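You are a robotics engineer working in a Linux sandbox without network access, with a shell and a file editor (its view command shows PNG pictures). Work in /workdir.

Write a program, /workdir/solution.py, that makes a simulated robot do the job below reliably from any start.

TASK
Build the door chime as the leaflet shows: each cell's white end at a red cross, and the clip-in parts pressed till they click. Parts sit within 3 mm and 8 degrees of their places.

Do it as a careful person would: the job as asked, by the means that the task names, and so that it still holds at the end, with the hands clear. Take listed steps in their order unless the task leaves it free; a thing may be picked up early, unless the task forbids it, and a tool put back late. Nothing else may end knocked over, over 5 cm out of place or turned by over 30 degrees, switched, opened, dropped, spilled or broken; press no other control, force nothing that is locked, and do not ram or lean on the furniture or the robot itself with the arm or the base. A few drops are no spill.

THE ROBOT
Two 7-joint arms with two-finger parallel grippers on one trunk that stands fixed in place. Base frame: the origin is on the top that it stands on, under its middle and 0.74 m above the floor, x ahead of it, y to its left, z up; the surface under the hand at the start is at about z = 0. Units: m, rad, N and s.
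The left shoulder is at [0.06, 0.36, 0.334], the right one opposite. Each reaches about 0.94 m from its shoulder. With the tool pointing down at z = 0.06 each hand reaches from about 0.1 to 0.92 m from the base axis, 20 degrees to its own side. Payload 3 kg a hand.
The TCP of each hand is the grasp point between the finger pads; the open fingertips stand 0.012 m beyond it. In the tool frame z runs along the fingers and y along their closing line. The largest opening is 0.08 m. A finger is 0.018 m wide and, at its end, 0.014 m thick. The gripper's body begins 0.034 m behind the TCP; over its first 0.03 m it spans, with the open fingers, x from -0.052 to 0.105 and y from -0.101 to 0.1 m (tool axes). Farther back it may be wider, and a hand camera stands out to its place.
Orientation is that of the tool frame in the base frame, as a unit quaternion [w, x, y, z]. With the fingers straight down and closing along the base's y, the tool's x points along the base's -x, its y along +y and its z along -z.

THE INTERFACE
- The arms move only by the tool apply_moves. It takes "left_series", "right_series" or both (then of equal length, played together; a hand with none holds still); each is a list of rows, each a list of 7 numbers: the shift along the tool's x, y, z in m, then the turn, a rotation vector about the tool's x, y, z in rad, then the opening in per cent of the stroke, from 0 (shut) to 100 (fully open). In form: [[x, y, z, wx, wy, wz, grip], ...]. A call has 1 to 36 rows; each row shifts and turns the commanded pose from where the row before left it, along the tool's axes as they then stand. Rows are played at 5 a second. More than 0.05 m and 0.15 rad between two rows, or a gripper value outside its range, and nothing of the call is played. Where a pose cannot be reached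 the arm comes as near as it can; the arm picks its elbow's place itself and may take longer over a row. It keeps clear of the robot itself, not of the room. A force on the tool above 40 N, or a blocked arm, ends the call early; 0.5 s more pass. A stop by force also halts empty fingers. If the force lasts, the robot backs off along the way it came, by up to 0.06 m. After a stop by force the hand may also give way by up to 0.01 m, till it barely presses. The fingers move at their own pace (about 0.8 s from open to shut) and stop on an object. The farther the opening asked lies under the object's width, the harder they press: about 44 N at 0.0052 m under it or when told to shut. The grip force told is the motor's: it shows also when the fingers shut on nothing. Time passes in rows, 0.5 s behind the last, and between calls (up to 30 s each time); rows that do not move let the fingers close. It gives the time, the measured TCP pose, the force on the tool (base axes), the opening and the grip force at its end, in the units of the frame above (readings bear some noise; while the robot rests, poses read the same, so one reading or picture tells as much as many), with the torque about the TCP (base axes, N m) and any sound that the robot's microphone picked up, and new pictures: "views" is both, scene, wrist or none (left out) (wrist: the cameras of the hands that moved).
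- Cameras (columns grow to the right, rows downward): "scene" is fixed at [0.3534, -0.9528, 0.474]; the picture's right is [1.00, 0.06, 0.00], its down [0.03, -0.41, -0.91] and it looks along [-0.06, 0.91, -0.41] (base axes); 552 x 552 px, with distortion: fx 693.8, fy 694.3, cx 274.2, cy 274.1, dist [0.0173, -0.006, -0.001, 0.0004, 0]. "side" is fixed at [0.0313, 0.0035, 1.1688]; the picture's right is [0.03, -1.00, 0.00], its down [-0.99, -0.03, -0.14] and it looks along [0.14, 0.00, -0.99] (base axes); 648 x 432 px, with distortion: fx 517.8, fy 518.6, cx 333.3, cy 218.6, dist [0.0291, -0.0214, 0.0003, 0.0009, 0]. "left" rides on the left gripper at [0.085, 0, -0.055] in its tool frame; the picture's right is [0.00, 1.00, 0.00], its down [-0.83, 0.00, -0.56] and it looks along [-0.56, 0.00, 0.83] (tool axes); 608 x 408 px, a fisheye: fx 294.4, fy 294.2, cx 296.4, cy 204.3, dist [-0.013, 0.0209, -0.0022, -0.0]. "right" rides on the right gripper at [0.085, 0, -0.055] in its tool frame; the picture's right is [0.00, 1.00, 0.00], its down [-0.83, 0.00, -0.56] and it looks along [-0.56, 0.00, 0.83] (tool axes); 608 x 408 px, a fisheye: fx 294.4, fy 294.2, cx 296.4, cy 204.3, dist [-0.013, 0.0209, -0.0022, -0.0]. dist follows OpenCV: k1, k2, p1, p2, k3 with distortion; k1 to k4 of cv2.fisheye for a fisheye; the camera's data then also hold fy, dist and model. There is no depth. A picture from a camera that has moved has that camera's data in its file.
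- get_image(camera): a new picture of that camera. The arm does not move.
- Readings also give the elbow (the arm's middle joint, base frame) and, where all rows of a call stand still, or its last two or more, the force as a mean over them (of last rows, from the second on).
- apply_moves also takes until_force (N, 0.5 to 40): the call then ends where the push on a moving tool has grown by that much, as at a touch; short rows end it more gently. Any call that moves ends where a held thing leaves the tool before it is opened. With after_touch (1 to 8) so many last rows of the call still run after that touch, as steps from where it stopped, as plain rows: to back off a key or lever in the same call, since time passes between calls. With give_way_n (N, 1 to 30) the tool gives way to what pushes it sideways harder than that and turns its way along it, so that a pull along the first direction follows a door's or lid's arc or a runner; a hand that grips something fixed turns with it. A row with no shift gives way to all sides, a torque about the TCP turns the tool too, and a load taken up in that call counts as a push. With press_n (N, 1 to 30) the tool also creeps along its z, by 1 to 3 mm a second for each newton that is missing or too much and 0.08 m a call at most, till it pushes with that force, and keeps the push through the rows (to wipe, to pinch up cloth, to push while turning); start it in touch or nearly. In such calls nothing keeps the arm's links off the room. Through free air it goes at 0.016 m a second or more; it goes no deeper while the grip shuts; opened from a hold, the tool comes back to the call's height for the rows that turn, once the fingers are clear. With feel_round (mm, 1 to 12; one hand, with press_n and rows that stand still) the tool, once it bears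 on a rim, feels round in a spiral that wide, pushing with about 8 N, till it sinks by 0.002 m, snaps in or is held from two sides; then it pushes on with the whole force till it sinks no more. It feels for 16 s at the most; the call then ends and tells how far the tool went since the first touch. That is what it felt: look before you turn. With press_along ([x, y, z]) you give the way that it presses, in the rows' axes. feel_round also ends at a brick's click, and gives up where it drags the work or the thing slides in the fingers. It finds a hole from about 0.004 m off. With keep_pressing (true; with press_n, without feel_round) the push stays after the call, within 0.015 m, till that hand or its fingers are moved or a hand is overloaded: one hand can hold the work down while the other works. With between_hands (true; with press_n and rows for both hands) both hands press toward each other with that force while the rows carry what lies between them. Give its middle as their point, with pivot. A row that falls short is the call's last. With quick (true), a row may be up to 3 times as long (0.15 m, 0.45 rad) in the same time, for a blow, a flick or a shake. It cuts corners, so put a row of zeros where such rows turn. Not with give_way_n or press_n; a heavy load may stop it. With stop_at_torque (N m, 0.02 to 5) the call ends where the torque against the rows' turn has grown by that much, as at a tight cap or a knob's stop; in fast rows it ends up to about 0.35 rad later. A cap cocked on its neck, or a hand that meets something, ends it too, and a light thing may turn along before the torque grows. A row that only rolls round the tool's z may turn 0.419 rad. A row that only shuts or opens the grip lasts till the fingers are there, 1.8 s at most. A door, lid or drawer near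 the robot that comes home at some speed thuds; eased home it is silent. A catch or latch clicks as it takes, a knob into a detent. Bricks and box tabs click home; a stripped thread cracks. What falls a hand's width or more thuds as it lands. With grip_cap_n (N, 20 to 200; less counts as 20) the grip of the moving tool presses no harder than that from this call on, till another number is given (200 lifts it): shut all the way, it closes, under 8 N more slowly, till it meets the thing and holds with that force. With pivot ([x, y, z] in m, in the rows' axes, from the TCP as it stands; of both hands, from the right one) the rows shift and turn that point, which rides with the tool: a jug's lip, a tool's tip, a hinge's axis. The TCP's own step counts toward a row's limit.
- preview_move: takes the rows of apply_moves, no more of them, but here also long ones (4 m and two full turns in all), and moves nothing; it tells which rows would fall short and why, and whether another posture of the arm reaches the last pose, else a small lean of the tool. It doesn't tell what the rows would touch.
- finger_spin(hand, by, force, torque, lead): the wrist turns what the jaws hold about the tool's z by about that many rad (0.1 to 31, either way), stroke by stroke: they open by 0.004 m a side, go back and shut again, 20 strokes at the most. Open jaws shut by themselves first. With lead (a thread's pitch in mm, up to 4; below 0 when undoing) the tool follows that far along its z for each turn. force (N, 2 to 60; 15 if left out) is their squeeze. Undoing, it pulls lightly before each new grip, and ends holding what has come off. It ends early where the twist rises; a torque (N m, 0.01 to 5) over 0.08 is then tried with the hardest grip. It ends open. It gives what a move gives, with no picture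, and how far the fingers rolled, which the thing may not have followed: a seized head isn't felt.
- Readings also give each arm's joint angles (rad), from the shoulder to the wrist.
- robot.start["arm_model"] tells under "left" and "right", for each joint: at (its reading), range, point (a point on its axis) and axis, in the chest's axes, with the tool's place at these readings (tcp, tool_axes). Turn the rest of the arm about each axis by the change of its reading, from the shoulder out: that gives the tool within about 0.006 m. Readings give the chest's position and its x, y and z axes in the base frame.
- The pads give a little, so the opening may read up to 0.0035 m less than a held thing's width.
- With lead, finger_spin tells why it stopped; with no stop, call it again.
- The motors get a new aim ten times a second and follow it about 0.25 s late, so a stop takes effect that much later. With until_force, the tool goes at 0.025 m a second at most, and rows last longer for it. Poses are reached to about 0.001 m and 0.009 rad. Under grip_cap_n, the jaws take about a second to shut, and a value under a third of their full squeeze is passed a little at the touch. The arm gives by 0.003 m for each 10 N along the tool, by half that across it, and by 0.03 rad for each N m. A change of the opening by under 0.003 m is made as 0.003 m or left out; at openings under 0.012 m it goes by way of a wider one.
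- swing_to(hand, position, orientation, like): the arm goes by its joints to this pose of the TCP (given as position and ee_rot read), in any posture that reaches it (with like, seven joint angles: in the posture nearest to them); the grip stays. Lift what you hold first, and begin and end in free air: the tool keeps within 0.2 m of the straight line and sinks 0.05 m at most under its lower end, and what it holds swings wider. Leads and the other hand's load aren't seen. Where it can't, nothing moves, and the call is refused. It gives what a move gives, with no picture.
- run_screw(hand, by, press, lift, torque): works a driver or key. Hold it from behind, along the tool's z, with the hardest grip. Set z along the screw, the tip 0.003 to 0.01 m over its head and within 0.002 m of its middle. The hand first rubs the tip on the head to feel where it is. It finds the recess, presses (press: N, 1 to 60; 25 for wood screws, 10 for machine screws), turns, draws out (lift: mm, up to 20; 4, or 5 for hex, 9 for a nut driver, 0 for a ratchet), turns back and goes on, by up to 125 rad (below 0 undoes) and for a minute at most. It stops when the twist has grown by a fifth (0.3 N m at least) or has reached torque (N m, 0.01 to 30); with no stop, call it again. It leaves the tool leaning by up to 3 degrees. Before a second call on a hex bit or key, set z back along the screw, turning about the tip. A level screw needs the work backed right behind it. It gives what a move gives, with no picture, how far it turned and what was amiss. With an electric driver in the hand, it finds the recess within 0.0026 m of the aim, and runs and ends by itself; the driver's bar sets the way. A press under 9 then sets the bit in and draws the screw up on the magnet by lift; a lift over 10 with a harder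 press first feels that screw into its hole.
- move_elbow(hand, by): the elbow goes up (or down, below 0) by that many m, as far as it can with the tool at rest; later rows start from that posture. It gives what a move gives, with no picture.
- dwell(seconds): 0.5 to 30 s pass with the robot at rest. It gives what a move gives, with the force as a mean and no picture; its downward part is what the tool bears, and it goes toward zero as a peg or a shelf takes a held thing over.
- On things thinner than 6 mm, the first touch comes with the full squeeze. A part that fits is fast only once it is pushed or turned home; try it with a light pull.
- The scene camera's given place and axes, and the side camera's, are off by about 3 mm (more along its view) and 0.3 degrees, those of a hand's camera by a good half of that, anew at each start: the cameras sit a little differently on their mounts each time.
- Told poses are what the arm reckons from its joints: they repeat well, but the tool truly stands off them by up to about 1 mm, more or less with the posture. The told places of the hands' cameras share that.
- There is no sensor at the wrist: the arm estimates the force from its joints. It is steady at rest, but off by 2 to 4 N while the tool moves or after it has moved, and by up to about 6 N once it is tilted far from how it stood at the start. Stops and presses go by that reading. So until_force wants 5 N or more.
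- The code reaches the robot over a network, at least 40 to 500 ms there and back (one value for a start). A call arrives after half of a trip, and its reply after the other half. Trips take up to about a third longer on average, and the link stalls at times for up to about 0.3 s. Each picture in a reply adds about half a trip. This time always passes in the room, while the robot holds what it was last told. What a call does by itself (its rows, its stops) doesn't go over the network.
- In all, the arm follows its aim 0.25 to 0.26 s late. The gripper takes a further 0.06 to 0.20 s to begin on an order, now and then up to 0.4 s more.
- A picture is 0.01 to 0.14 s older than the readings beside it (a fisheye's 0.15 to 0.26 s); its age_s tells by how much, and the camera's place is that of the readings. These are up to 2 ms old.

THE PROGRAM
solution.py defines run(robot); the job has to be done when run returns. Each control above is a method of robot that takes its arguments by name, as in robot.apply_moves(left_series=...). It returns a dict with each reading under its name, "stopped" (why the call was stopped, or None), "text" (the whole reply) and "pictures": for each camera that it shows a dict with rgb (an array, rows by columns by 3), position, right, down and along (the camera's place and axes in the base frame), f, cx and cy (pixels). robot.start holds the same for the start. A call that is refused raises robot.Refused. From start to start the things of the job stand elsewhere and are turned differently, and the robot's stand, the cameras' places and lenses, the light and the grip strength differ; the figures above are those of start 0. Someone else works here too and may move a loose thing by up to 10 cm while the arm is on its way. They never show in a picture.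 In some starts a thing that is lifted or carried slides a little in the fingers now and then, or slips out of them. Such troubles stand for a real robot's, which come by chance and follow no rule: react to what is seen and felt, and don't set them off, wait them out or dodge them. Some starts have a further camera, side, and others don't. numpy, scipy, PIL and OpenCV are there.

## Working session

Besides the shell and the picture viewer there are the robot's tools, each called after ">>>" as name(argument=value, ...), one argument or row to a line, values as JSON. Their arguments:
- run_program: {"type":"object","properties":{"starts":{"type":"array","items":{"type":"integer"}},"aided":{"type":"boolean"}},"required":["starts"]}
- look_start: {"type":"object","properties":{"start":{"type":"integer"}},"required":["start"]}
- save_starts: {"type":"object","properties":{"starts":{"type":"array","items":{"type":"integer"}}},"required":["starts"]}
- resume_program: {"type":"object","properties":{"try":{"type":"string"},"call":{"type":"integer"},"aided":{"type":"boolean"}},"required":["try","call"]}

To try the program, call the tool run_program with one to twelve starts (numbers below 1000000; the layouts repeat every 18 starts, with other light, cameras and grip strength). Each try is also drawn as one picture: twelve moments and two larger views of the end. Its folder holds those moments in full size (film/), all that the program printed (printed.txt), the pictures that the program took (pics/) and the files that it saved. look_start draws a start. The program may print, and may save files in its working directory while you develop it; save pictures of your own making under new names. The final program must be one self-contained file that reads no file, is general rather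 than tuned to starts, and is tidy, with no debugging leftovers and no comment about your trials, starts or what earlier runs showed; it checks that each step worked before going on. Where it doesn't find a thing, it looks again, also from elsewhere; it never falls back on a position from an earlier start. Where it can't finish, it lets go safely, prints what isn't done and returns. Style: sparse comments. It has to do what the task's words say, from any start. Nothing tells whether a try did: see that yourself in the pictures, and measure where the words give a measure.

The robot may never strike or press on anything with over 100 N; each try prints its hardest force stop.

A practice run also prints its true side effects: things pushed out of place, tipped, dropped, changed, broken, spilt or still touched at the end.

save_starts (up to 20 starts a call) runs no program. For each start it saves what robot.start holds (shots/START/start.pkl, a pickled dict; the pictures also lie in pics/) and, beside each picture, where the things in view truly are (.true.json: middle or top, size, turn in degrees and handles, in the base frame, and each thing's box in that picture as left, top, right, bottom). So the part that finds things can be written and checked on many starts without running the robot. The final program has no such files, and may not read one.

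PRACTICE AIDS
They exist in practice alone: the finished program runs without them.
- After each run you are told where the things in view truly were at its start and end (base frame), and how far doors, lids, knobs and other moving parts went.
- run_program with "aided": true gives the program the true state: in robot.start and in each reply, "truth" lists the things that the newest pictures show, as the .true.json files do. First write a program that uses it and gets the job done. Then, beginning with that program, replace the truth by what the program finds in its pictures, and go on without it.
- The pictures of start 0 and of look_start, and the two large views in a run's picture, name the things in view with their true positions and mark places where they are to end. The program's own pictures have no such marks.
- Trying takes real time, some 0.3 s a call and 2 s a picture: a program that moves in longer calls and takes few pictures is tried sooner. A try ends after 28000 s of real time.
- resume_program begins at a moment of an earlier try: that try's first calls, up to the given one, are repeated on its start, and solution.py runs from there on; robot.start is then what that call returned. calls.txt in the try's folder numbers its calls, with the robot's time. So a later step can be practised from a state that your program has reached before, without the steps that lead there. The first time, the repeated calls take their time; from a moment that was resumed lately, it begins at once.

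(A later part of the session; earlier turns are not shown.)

```bash
cd /workdir; cat runs/030_start144/printed.txt | cut -c1-150 | tail -30; grep -c . runs/030_start144/log.txt; grep -n "inspect\|move" runs/030_start144/log.txt | tail -32 | cut -c1-170; for d in runs/02[578]_* runs/030_*; do n=$(grep -c "is to be seen" $d/printed.txt); [ $n -gt 0 ] && echo $d $n $(tail -1 $d/printed.txt | cut -c1-80); done
```

```text
the coil has slid in the fingers; trying again
the right arm stopped: stopped in row 6 (right hand): the held thing left the tool; the commanded pose is now the measured one; trying again
the terminal block is not where it was; trying again
the right arm stopped: stopped (right hand): the held thing left the tool; the commanded pose is now the measured one; trying again
no long resonator is to be seen; trying again
the short resonator is not where it was; trying again
the long resonator is not where it was; trying again
the long resonator is not where it was; trying again
no long resonator is to be seen; trying again
the short resonator is not where it was; trying again
the long resonator is not where it was; trying again
the long resonator is not where it was; trying again
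the long resonator is not where it was; trying again
the long resonator is not where it was; trying again
the long resonator is not where it was; trying again
the long resonator is not where it was; trying again
the long resonator is not where it was; trying again
the long resonator is not where it was; trying again
Stopped, as the long resonator is not where it was. Not fitted: long resonator, short resonator, bar mount, bar mount, bar mount, bar mount, long tone
617
66: 290.5 move coil right (249.0 -404.2 12.0 mm) (1 0 0) -> (490.0 -300.0 0.0 mm) (0 0 1) False False
74: 311.5 move coil right (490.4 -299.1 16.2 mm) (0 0 1) -> (244.8 47.4 7.0 mm) (0 0 1) True False
88: 329.3 inspect coil <coil (1 0 0) 0.839 0.136 0.441 False>
89: 329.3 move coil right (402.2 -437.3 12.0 mm) (1 0 0) -> (490.0 -300.0 0.0 mm) (0 0 1) False False
96: 348.8 move coil right (490.4 -300.2 16.2 mm) (0 0 1) -> (244.8 47.4 7.0 mm) (0 0 1) True False
111: 401.4 inspect terminal block <terminal block (1 0 0) 1 0.0875 0.416 False>
112: 401.4 move terminal block left (148.8 -245.2 7.0 mm) (1 0 0) -> (535.5 429.5 7.0 mm) (1 0 0) False False
119: 454.0 inspect terminal block <terminal block (1 0 0) 1 0.212 0.409 False>
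120: 454.0 move terminal block left (177.6 -170.2 7.0 mm) (1 0 0) -> (530.0 431.0 7.0 mm) (1 0 0) False False
127: 479.4 move terminal block left (530.2 420.0 7.0 mm) (1 0 0) -> (510.0 320.0 0.0 mm) (0 0 1) False False
135: 503.7 move terminal block left (510.5 320.1 11.0 mm) (0 0 1) -> (244.1 1.6 7.0 mm) (0 0 1) True False
150: 542.8 inspect cell <cell (0 0 1) 0.92 0.244 1 False>
151: 542.8 move cell right (371.7 -196.0 16.9 mm) (0 0 1) -> (264.4 -63.5 7.0 mm) (0 0 1) True False
166: 567.3 inspect cell <cell (0 0 1) 0.868 0.134 1 False>
167: 567.3 move cell left (371.3 -282.1 16.9 mm) (0 0 1) -> (221.5 -62.8 7.0 mm) (0 0 1) True False
185: 610.7 inspect strap <strap (0 0 1) 1 0.172 0.554 False>
186: 610.7 move strap left (235.6 -233.4 6.0 mm) (0 0 1) -> (430.0 -80.0 0.0 mm) (0 0 1) False False
193: 630.8 move strap left (430.0 -79.3 6.0 mm) (0 0 1) -> (243.7 -63.3 34.0 mm) (0 0 1) True False
210: 656.7 inspect long resonator <long resonator (0 1 0) 0.937 0.306 0.457 False>
211: 656.7 move long resonator left (430.5 42.5 10.1 mm) (0 1 0) -> (444.7 111.5 10.1 mm) (0 1 0) False False
218: 677.1 move long resonator right (429.9 119.6 10.1 mm) (0 1 0) -> (444.7 128.5 42.0 mm) (1 0 0) False False
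225: 710.7 move long resonator right (430.6 119.8 42.0 mm) (1 0 0) -> (490.0 -280.0 0.0 mm) (0 0 1) False False
271:1028.6 inspect short resonator None
274:1048.8 inspect short resonator <short resonator (0 1 0) 0.99 0.254 0.474 False>
400:1791.5 inspect short resonator None
402:1799.3 inspect short resonator None
404:1809.2 inspect short resonator None
426:2008.6 inspect long resonator None
550:2764.6 inspect long resonator None
573:2904.7 inspect long resonator None
600:3094.5 inspect long resonator None
610:3133.8 inspect long resonator None
runs/027_start115 1 Stopped, as no camera can be brought there. Not fitted: long resonator, short re
runs/030_start144 2 Stopped, as the long resonator is not where it was. Not fitted: long resonator,
```

```bash
cd /workdir; export OMP_NUM_THREADS=1; python - <<'E'
from ed import sub
sub('j_work.py','''        for place, stances in looks:
            with contextlib''','''        for place, stances in looks:
            self.searched += 1
            with contextlib''')
sub('j_work.py','''        shunned, troubles, self.refuted, self.put_downs = [], 0, [], []''','''        shunned, troubles, self.searched, self.refuted, self.put_downs = [], 0, 0, [], []''')
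sub('j_work.py','''                print(f"{trouble}; trying again")
                troubles += 1
                if troubles > 14:
                    raise
''','''                troubles += 1
                if troubles > 14 or self.searched > 45:
                    raise
                print(f"{trouble}; trying again")
''')
sub('h_bench.py','''        self.last_seen, self.refuted, self.put_downs = {}, [], []''','''        self.last_seen, self.searched, self.refuted, self.put_downs = {}, 0, [], []''')
E
./final.sh; python - <<'E'
import ast,re,collections
src=open('solution.py').read(); t=ast.parse(src)
words=collections.Counter(re.findall(r'[A-Za-z_]\w*',src))
for n in ast.walk(t):
    if isinstance(n,(ast.FunctionDef,ast.ClassDef)) and words[n.name]<2 and not n.name.startswith('__'): print('unused def',n.name)
    if isinstance(n,ast.Name) and isinstance(n.ctx,ast.Store) and words[n.id]<2: print('unused name',n.id,n.lineno)
    if isinstance(n,ast.Attribute) and isinstance(n.ctx,ast.Store) and words[n.attr]<2: print('unused attr',n.attr,n.lineno)
    if isinstance(n,(ast.Import,ast.ImportFrom)):
        for a in n.names:
            if words[(a.asname or a.name).split('.')[0]]<2: print('unused import',a.name)
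    if isinstance(n,ast.FunctionDef):
        loads={m.id for m in ast.walk(n) if isinstance(m,ast.Name) and isinstance(m.ctx,ast.Load)}
        for m in ast.walk(n):
            if isinstance(m,ast.Name) and isinstance(m.ctx,ast.Store) and m.id not in loads and m.id!='_': print('unused local',n.name,m.id,m.lineno)
        for a in n.args.args:
            if a.arg not in loads and a.arg!='self': print('unused arg',n.name,a.arg)
print(max(map(len,src.splitlines())))
E
grep -n "note\b\|open(\|pickle\|time\.\|truth" solution.py; grep -n "#" solution.py | grep -v -- "-----"; cat src/a_geom.py | head -40; cat src/f_move.py
```

```text
2429 solution.py
154
1149:def way_into_open(chain, pose, elbow):
1172:    poses = np.concatenate([upward, way_clear(room, hover, *way_into_open(chain, hover, angles[:, 3].min()), hand)])
1353:            way, length = way_into_open(self.chain, self.pose, self.angles[3])
138:# Each paint as seen on a top face and on a side face, with the picture balanced on the table's wood.
250:# Only the screws, the slot and the sound hole tell top from underside: each block's height, and lines on its faces
251:# as start, end and the step to the plain face beside them.
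257:# The leaflet's steps in order: the part, its place on the plate and its turn there.
666:# The mix of red, green and blue in which a bar's top edge stands out from wood.
668:# The same for its broad face, in log colour.
897:STRETCHED, FOLDED = -0.65, -2.84  # The elbow's limit, and the tightest bend at which a swing may end.
1032:# The arm as spheres: link (from the shoulder out), place on that link, radius.
1100:# The right arm's postures when it is out of the way, and when it holds a bar out to the other arm.
1163:    if angles[usual, 3].min(initial=0) < chain.low[3] + 0.05:  # Among these postures the arm would drift to its elbow's stop.
2367:            self.install(*STEPS[-1])  # The leaflet leaves the order of the bars free.
"""Builds the door chime: finds each part with the hand cameras, stands it up and presses it into its place."""
import collections
import contextlib
import functools
import itertools

import cv2
import numpy as np
from scipy.spatial.transform import Rotation

MM = 0.001
DEG = np.pi / 180
EX, EY, EZ = np.eye(3)


# ---------------------------------------------------------------- geometry

def rot(vector):
    return Rotation.from_rotvec(vector).as_matrix()


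def frame(place=(0, 0, 0), axes=None):
    pose = np.eye(4)
    pose[:3, 3] = place
    if axes is not None:
        pose[:3, :3] = axes
    return pose


def inverse(pose):
    return frame(-pose[:3, :3].T @ pose[:3, 3], pose[:3, :3].T)


def apply(pose, points):
    return np.asarray(points) @ pose[:3, :3].T + pose[:3, 3]


def shifted(pose, by):
    return frame(by) @ pose



# ---------------------------------------------------------------- moving an arm

BERTH = 0.028
HOME = np.array([0, -0.45, 0, -2.35, 0, 1.9, 0])
# The right arm's postures when it is out of the way, and when it holds a bar out to the other arm.
PARKING, OFFERING = (-0.9, -0.45, 0, -2.2, 0, 1.75, 0), (0.71, -0.28, 0.08, -2.65, 1.48, 2.55, -0.44)


class Trouble(Exception):
    """A step did not go as planned."""


def line(start, end, step=0.015, turn=0.07, extra_roll=0.0, bulge=(0, 0, 0), ease=False):
    """Poses from start (left out) to end; the roll about the tool's z may go the long way round."""
    *_, z, w = Rotation.from_matrix(start[:3, :3].T @ end[:3, :3]).as_quat(canonical=True)
    roll = 2 * np.arctan2(z, w) + extra_roll
    lean = Rotation.from_matrix(start[:3, :3].T @ end[:3, :3] @ rot(-roll * EZ)).as_rotvec()
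    shift = end[:3, 3] - start[:3, 3]
    length = max((np.linalg.norm(shift) + 4 * np.linalg.norm(bulge)) / step, np.hypot(np.linalg.norm(lean), roll) / turn)
    count = int(length * (1.6 if ease else 1)) + 1
    shares = np.arange(1, count + 1) / count
    if ease:
        shares = (1 - np.cos(np.pi * shares)) / 2
    poses = np.tile(np.eye(4), (count, 1, 1))
    poses[:, :3, :3] = start[:3, :3] @ rot(np.outer(shares, lean)) @ rot(np.outer(shares, roll * EZ))
    poses[:, :3, 3] = start[:3, 3] + np.outer(shares, shift) + np.outer(4 * shares * (1 - shares), bulge)
    return poses


def trace(room, starts, poses, hand, jump=0.3):
    """Follows the poses from each posture, as the robot's controller does; tells how many poses each one gets through."""
    chain, angles, path = room.chain, starts, []
    for pose in poses:
        angles = chain.follow(angles, pose)
        path.append(angles)
    path = np.stack(path, 1)
    slack = np.minimum(room.slack, chain.slack(starts) - 0.01)[:, None]
    least = np.minimum(0, room.arm_gaps(starts, hand) - MM)[:, None].repeat(len(poses), 1)
    fine = (chain.slack(path) > slack) & (np.abs(np.diff(path, axis=1, prepend=starts[:, None])).max(2) < jump)
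    fine = np.logical_and.accumulate(fine, 1)
    if fine.any():
        fine[fine] = np.all(room.arm_gaps(path[fine], hand) > least[fine], 1)
    return path, np.logical_and.accumulate(fine, 1).sum(1)


def way_clear(room, start, way, length, boxes):
    """Poses along that way, as far as the boxes touch nothing and end no more hemmed in than they began."""
    poses = line(start, shifted(start, length * way))
    first, *gaps = room.tool_gaps(np.concatenate([start[None], poses]), boxes)
    gaps = np.array(gaps[:np.argmin(np.r_[gaps, -1] > min(0, first - MM))])
    return poses[:np.max(np.flatnonzero(gaps > min(0.025, first - MM)), initial=-1) + 1]


def way_into_open(chain, pose, elbow):
    """The direction and the length of a move after which the arm can swing."""
    if way_out(pose)[2] == 1 and elbow < FOLDED + 0.04:
        return unit(chain.outward(pose[:3, 3]) + EZ), 0.13
    return way_out(pose), 0.09


def entries(room, goal, rise, hand, near=HOME, easy=False, every=3):
    """Postures in the open from which the arm can go to the rise above the goal, and straight down to it.

    easy: only such as are neither twisted nor close to the robot itself, and only if there are several."""
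    chain = room.chain
    angles = chain.postures(goal)
    usual = np.abs(angles[:, 4]) < 1.8
    if angles[usual, 3].min(initial=0) < chain.low[3] + 0.05:  # Among these postures the arm would drift to its elbow's stop.
        angles = angles[~usual]
    angles = angles[(chain.slack(angles) > room.slack + 0.04) & ~(easy & (twist(angles) > 0))]
    if not len(angles) or (easy and hand.carried(goal[None]).gaps(TRUNK).min() < BERTH + 5 * MM):
        return []
    hover = shifted(goal, rise * EZ)
    upward = line(goal, hover)
    if room.tool_gaps(upward, hand).min() <= 0:
        return []
    poses = np.concatenate([upward, way_clear(room, hover, *way_into_open(chain, hover, angles[:, 3].min()), hand)])
    gaps = room.arm_gaps(angles, hand)
    costs = (np.abs(angles - near) + np.abs(angles - HOME) * [1, 0, 2, 0, 1, 0, 0.3]).sum(1)
    costs -= 8 * np.minimum(chain.slack(angles), 0.3) + 80 * np.minimum(gaps, (0.04, 0.06)).sum(1)
    roomy = np.all(gaps > (6 * MM, BERTH), 1) & (twist(angles) <= 0)
    for chosen in [roomy, ~roomy & (gaps.min(1) > 0)][:2 - easy]:
        starts = angles[chosen][np.argsort(costs[chosen])[::every]]
        if len(starts):
            paths, counts = trace(room, starts, poses, hand, 0.15)
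            enough = max(len(upward), counts.max() - 2)
            ends = [path[count - 1] for path, count in zip(paths, counts) if count >= enough]
            ends = [end for end in ends if end[3] > FOLDED and not (easy and twist(end) > 0)]
            if len(ends) > easy:
                return ends
    return []


def joint_route(room, start, goals, hand, load, random, direct=True):
    """Postures to swing through, found by growing trees from both ends."""
    chain, goals = room.chain, goals[::len(goals) // 6 + 1]
    ends = np.array([start, goals[0]])
    gaps = np.r_[room.tool_gaps(chain.links(ends)[:, 7], load).min(), room.arm_gaps(ends, hand).min(0)]
    margin, *least = np.min([(0.03, 0.01, BERTH + 0.01), 0.8 * gaps, gaps - 2 * MM], 0)
    ceiling = max(chain.links(ends)[:, 7, 2, 3].max() + 0.05, 0.65)

    def free(first, second):
        path = np.linspace(first, second, int(np.abs(second - first).max() / 0.05) + 2)
        tools = chain.links(path)[:, 7]
        return tools[:, 2, 3].max() < ceiling and np.all(room.arm_gaps(path, hand) > least) and room.tool_gaps(tools, load).min() > margin

    for goal in goals[:3 * direct]:
        if free(start, goal):
            return [goal]
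    trees = [[[start]], [[goal] for goal in goals]]
    for attempt in range(1000):
        side = attempt % 2
        branch = trees[side][int(random.random() ** 2 * len(trees[side]))]
        aim = np.where(random.random(7) < 0.5, HOME, trees[1 - side][0][0]) + random.normal(0, 0.4, 7)
        share = random.uniform(0, 0.7, 7) * (1 if attempt < 60 else random.uniform(0.1, 1))
        via = np.clip(branch[-1] + share * (aim - branch[-1]), chain.low + 0.1, chain.high - 0.1)
        via[3] = max(via[3], FOLDED)
        if not free(branch[-1], via):
            continue
        trees[side].append(branch + [via])
        for other in sorted(trees[1 - side], key=lambda other: np.abs(other[-1] - via).max())[:2]:
            if free(via, other[-1]):
                route = branch + [via] + other[::-1]
                return (route[::-1] if side else route)[1:]
    return None


class Arm:
    """One arm: its readings, its camera, and moves that keep clear of a room."""

    def __init__(self, robot, side):
        self.robot, self.side = robot, side
        self.chain = Chain(side, robot.start["arm_model"][side])
        self.mount = CAMERA
        self.parking, self.offering = np.array([PARKING, OFFERING]) * np.resize((self.chain.signs[0], 1), 7)
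        self.opening, self.held, self.clicked = 0.08, None, False
        self.random = np.random.default_rng(0)
        self.take(robot.start)

    def take(self, reply):
        def reading(name):
            return np.array(reply[f"{self.side}_{name}"], float)
        self.pose = frame(reading("position"), Rotation.from_quat(np.roll(reading("ee_rot"), -1)).as_matrix())
        self.angles, self.width = self.chain.angles(reading("joint angles")), float(reading("width"))
        heard = str(reply.get("heard"))
        self.clicked = (self.clicked or "snap" in heard or "click" in heard) and "pop" not in heard
        return reply

    def parked(self):
        return gap(self.pose, self.chain.links(self.parking)[7])[0] < 0.03

    def strain(self, places):
        return np.abs(np.linalg.norm(places[..., :2] - self.chain.base[:2, 3], axis=-1) - 0.43)

    def boxes(self):
        """The hand, and the hand with what it holds."""
        hand = hand_boxes(max(self.width, self.opening))
        return hand, hand + Boxes.around(self.held.kind.shape.bounds, self.held.in_hand) if self.held else hand

    def series(self, poses):
        """The rows that take the tool through the poses."""
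        grip = float(np.clip(self.opening / 0.08, 0, 1)) * 100
        steps = [step_between(np.eye(4), inverse(last) @ pose) for last, pose in zip([self.pose, *poses], poses)]
        return [[*step.round(6).tolist(), grip] for step in steps]

    def play(self, poses, look=False, **options):
        """Takes the tool through the poses, and stops where the robot stops it; look: with a picture at the end."""
        rows = self.series(list(poses) + look * [poses[-1]])
        for first in range(0, len(rows), 36):
            views = "wrist" if look and first + 36 >= len(rows) else "none"
            try:
                reply = self.take(self.robot.apply_moves(**{f"{self.side}_series": rows[first:first + 36]}, views=views, **options))
            except self.robot.Refused as refusal:
                raise Trouble(f"the {self.side} arm cannot make that move: {refusal}") from None
            if reply["stopped"]:
                break
        return reply

    def glide(self, poses, look=False, **options):
        reply = self.play(poses, look, **options)
        if reply["stopped"]:
            raise Trouble(f"the {self.side} arm stopped: {reply['stopped']}")
        return self.view(reply) if look else None

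    def view(self, reply):
        return View(reply["pictures"][self.side], self.pose, self.width, self.mount)

    def rise(self, height, opening=None, look=False):
        """Goes straight up, after the fingers have gone to that opening."""
        poses = list(line(self.pose, shifted(self.pose, height * EZ), 0.03, ease=True))
        if opening is not None:
            self.opening, poses = opening, [self.pose] + poses
        return self.glide(poses, look)

    def leave(self, opening):
        """Opens the fingers and draws them back along themselves."""
        self.opening = opening
        self.glide([self.pose, *line(self.pose, self.pose @ frame(-0.09 * EZ), 0.03, ease=True)])

    def draw_back(self):
        """Goes up and then toward the shoulder, away from whatever stands at the back of the table."""
        high = shifted(self.pose, max(0.36 - self.pose[2, 3], 0) * EZ)
        inward = (self.chain.base[:3, 3] - high[:3, 3]) * [1, 1, 0]
        back = shifted(high, inward * np.clip((0.46 - high[0, 3]) / inward[0], 0, 1))
        self.glide([*line(self.pose, high, 0.03), *line(high, back, 0.04)])

    def swing(self, angles, stride=0.9):
        for posture in np.linspace(self.angles, angles, int(np.abs(angles - self.angles).max() / stride) + 2)[1:]:
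            tool = self.chain.links(posture)[7]
            try:
                reply = self.take(self.robot.swing_to(
                    hand=self.side, position=tool[:3, 3].tolist(), like=self.chain.readings(posture),
                    orientation=np.roll(Rotation.from_matrix(tool[:3, :3]).as_quat(), 1).tolist()))
            except self.robot.Refused:
                note('   refused', self.side, self.angles.round(2).tolist(), posture.round(2).tolist())
                return stride > 0.3 and self.swing(angles, stride / 2)
            if reply["stopped"]:
                raise Trouble(f"the {self.side} arm stopped: {reply['stopped']}")
        return True

    def preview(self, poses):
        """What the robot itself says about going through the poses."""
        try:
            return self.robot.preview_move(**{f"{self.side}_series": self.series(poses)})["text"]
        except self.robot.Refused as refusal:
            return str(refusal)

    def straight_way(self, room, hover, goal):
        """Poses that lead to the hover without a change of posture, and leave the way down to the goal open."""
        hand, load = self.boxes()
        margin = min(0.015, 0.8 * room.tool_gaps(np.array([self.pose, hover]), load).min())
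        outward = self.chain.outward((self.pose[:3, 3] + hover[:3, 3]) / 2)
        for step, up, out in ((0.045, 0, 0), (0.02, 0, 0), (0.045, 0.04, 0), (0.045, 0.1, 0.04), (0.045, 0.05, 0.12)):
            for extra_roll in (0, 2 * np.pi, -2 * np.pi):
                poses = line(self.pose, hover, step, 3.1 * step, extra_roll, up * EZ + out * outward, ease=True)
                if len(poses) > 68 or room.tool_gaps(poses, load).min() <= margin:
                    continue
                whole = np.concatenate([poses, line(hover, goal)])
                (path,), (count,) = trace(room, self.angles[None], whole, hand)
                if count < len(whole) or (twist(path).max() > 0.2 and gap(self.pose, hover)[0] > 0.11):
                    continue
                poses = poses if self.held and len(poses) < 36 else poses[::-2][::-1]
                near_base = min(way_out(pose)[2] for pose in whole) < 1 or room.arm_gaps(path, hand)[:, 1].min() < BERTH
                if not near_base or "fall short" not in self.preview([*poses, goal]):
                    return poses
                note('   preview', self.preview([*poses, goal]))
        return None

    def back_off(self, room, way, length):
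        """Goes that way as far as there is room, up to the length."""
        hand, load = self.boxes()
        poses = way_clear(room, self.pose, way, length, load)
        count = trace(room, self.angles[None], poses, hand)[1][0] if len(poses) > 1 else 0
        if count > 1:
            self.glide(line(self.pose, poses[count - 1], 0.03, ease=True))

    def swing_clear(self, room, goals):
        """Gets the tool into the open and swings to one of the postures; where the robot refuses that, by another route."""
        for level in (0.19, 0.3, 0.4, 0.4) if goals else ():
            way, length = way_into_open(self.chain, self.pose, self.angles[3])
            if way[2] < 1:
                self.back_off(room, way, length)
            self.back_off(room, EZ, np.clip(level - self.pose[2, 3], 0, 0.15))
            route = joint_route(room, self.angles, goals, *self.boxes(), self.random, direct=level < 0.4)
            if route and all(self.swing(posture) for posture in route):
                return
        raise Trouble(f"no way for the {self.side} arm")

    def travel(self, room, goal, rise=0.0):
        """Goes to a pose the rise above the goal, in a posture from which the goal can be reached; gives the view there."""
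        hover = shifted(goal, rise * EZ)
        for attempt in range(4):
            way = None if attempt else self.straight_way(room, hover, goal)
            if way is None:
                postures = entries(room, goal, rise, self.boxes()[0], self.angles, every=1)
                self.swing_clear(room, postures[attempt * len(postures) // 4:])
                way = self.straight_way(room, hover, goal)
            if way is not None:
                view = self.glide(way, look=True, quick=True)
                if np.dot(gap(self.pose, hover), (1, 0.2)) < 0.012:
                    return view
        raise Trouble(f"no way for the {self.side} arm")

    def lower(self, goal, force=7.0, slowly=0.0):
        """Goes over the goal and down to it, the last stretch slowly, unless it meets something."""
        height = self.pose[2, 3] - goal[2, 3]
        over, low = (shifted(goal, min(rest, height) * EZ) for rest in (max(height - 0.01, slowly), slowly))
        stretches = [(self.pose, over, 0.005), (over, low, 0.005), (low, goal, 0.0017)]
        poses = [pose for start, end, step in stretches if max(gap(start, end)) > 1e-5 for pose in line(start, end, step, 0.03)]
        reply = self.play(poses or [goal], until_force=force)
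        if self.held and "left the tool" in str(reply["stopped"]):
            raise Trouble(f"the {self.held.kind.name} has slipped out of the fingers")
```

```bash
cd /workdir; export OMP_NUM_THREADS=1; diff -r src src_bak16; ./final.sh; grep -c "note(" solution.py; ls runs | tail -3; cat fk.sh; head -30 fake.py
```

```text
diff -r src/h_bench.py src_bak16/h_bench.py
60,61c60,61
< def holder_boxes(part, loose):
<     """The tray under a cell, or the rack under a bar: two cross pieces, and the spine between it and the other bar."""
---
> def holder_boxes(part):
>     """The tray under a cell, or the rack under a bar."""
64,66c64,65
<     inward = np.sign(sum(apply(inverse(part.pose), bar.centre)[1] for bar in loose if bar.on_edge and bar is not part))
<     pieces = [((x - 0.009, 0.005 * inward - 0.023, -RACK_FLOOR), (x + 0.009, 0.005 * inward + 0.023, 0.009)) for x in (0.05, -0.05)]
<     return Boxes.around(pieces + [((-0.05, 0.016 * inward, -RACK_FLOOR), (0.05, 0.036 * inward, 0))], part.pose)
---
>     blocks = [((x - 0.009, -0.027, -RACK_FLOOR), (x + 0.009, 0.027, 0.009)) for x in (0.05, -0.05)]
>     return Boxes.around(blocks + [((-0.05, -0.027, -RACK_FLOOR), (0.05, 0.027, 0))], part.pose)
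75c74
<         self.last_seen, self.searched, self.refuted, self.put_downs = {}, 0, [], []
---
>         self.last_seen, self.refuted, self.put_downs = {}, [], []
142c141
<         self.holders = [holder_boxes(part, self.loose) for part in self.loose if part.kind is CELL or part.on_edge]
---
>         self.holders = [holder_boxes(part) for part in self.loose if part.kind is CELL or part.on_edge]
diff -r src/j_work.py src_bak16/j_work.py
144d143
<             self.searched += 1
547c546
<         shunned, troubles, self.searched, self.refuted, self.put_downs = [], 0, 0, [], []
---
>         shunned, troubles, self.refuted, self.put_downs = [], 0, [], []
553a553
>                 print(f"{trouble}; trying again")
555c555
<                 if troubles > 14 or self.searched > 45:
---
>                 if troubles > 14:
557d556
<                 print(f"{trouble}; trying again")
2429 solution.py
0
030_start147
030_start148
030_start149
#!/bin/bash
# fk.sh OUT "args1" "args2" ... : runs the stand-in, two at a time
out=$1; shift; cd /workdir; printf '%s\n' "$@" | xargs -P ${J:-2} -I{} sh -c 'python -u fake.py {} 2>&1 | sed "s/^/[{}] /"' > $out
"""Offline stand-in for the robot: python fake.py START [faults] ; logs in /tmp/fk/START*/log.txt"""
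import os,sys,pickle,time,glob
os.environ['OMP_NUM_THREADS']='1'
import numpy as np, cv2
cv2.setNumThreads(1)
from truth import things
W='/workdir'
def load():
    code=''.join(open(f).read() for f in sorted(glob.glob(W+'/src/*.py')))+open(W+'/exp/log.py').read()+(open(W+'/'+os.environ['EXTRA']).read() if os.environ.get('EXTRA') else '')
    open('S.py','w').write(code); sys.path.insert(0,os.getcwd()); sys.dont_write_bytecode=True
    import S
    for k in S.KIT: k.shape.bevel=0.0
    return S
def world(S,s):
    T=things(s)
    KN={'bar mount':S.MOUNT,'striker coil':S.COIL,'terminal block':S.TERMINAL,'chime cell':S.CELL,'cell strap':S.STRAP,'short resonator':S.SHORT_RESONATOR,'long resonator':S.LONG_RESONATOR,'long tone bar':S.LONG_BAR,'short tone bar':S.SHORT_BAR}
    OFF={S.MOUNT:180,S.COIL:0,S.TERMINAL:0,S.SHORT_RESONATOR:270,S.LONG_RESONATOR:270}
    bar=[t for t in T if t['name']=='long tone bar'][0]['centre']
    pl=[t for t in T if 'back plate' in t['name']] or [dict(centre=[bar[0]-.105,bar[1]-.285,0],yaw=-90)]
    plate=S.frame(np.r_[pl[0]['centre'][:2],S.PLATE_TOP],S.yawed(pl[0]['yaw']*S.DEG))
    t=[t for t in T if 'leaflet' in t['name']][0]; R=S.yawed(t['yaw']*S.DEG); leaflet=S.frame(np.r_[t['centre'][:2],0]-R@[0,.0965,0],R)
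    parts=[]
    for t in T:
        if t['name'] in KN:
            k=KN[t['name']]; c=np.array(t['centre']); floor=S.TRAY_FLOOR if k is S.CELL else S.RACK_FLOOR if k in S.BARS else 0
            yaw=(t['yaw']+(90 if k is S.CELL else 0))*S.DEG
            if k in OFF:
                q=k.resting(k.rests[0],0,c); yaw=(t['yaw']+OFF[k])*S.DEG-np.arctan2(q[1,2],q[0,2])
            p=S.Part(k,k.resting(S.EZ if k in S.BARS else k.rests[0],yaw,c,floor)); p.state='loose'; parts.append(p)
    return plate,leaflet,parts
```

```bash
cd /workdir; export OMP_NUM_THREADS=1; cp -r src src_bak17; timeout 500 ./fk.sh /tmp/o1.txt "6 - 1" "10 d 2"; cut -c1-200 /tmp/o1.txt | tail -20; ./final.sh; md5sum solution.py
```

```text
[6 - 1] The door chime is built.
[6 - 1] RESULT 6 - 1 seated 14 clock 1117 real 128 carry [286, 3, 0, 9] grasps 33 {'preview': 1, '[v': 112}
[10 d 2] the coil has slipped out of the fingers; trying again
[10 d 2] the right arm stopped: the held thing left the tool; trying again
[10 d 2] the right arm stopped: the held thing left the tool; trying again
[10 d 2] the right arm stopped: the held thing left the tool; trying again
[10 d 2] The door chime is built.
[10 d 2] RESULT 10 d 2 seated 14 clock 1216 real 130 carry [276, 104, 7, 14] grasps 33 {'preview': 2, 'again': 4, 'COLLISION': 1, 'FALL': 4, '[v': 119}
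2429 solution.py
8434ede915b4cc4fe373a764c0c81aa5  solution.py
```

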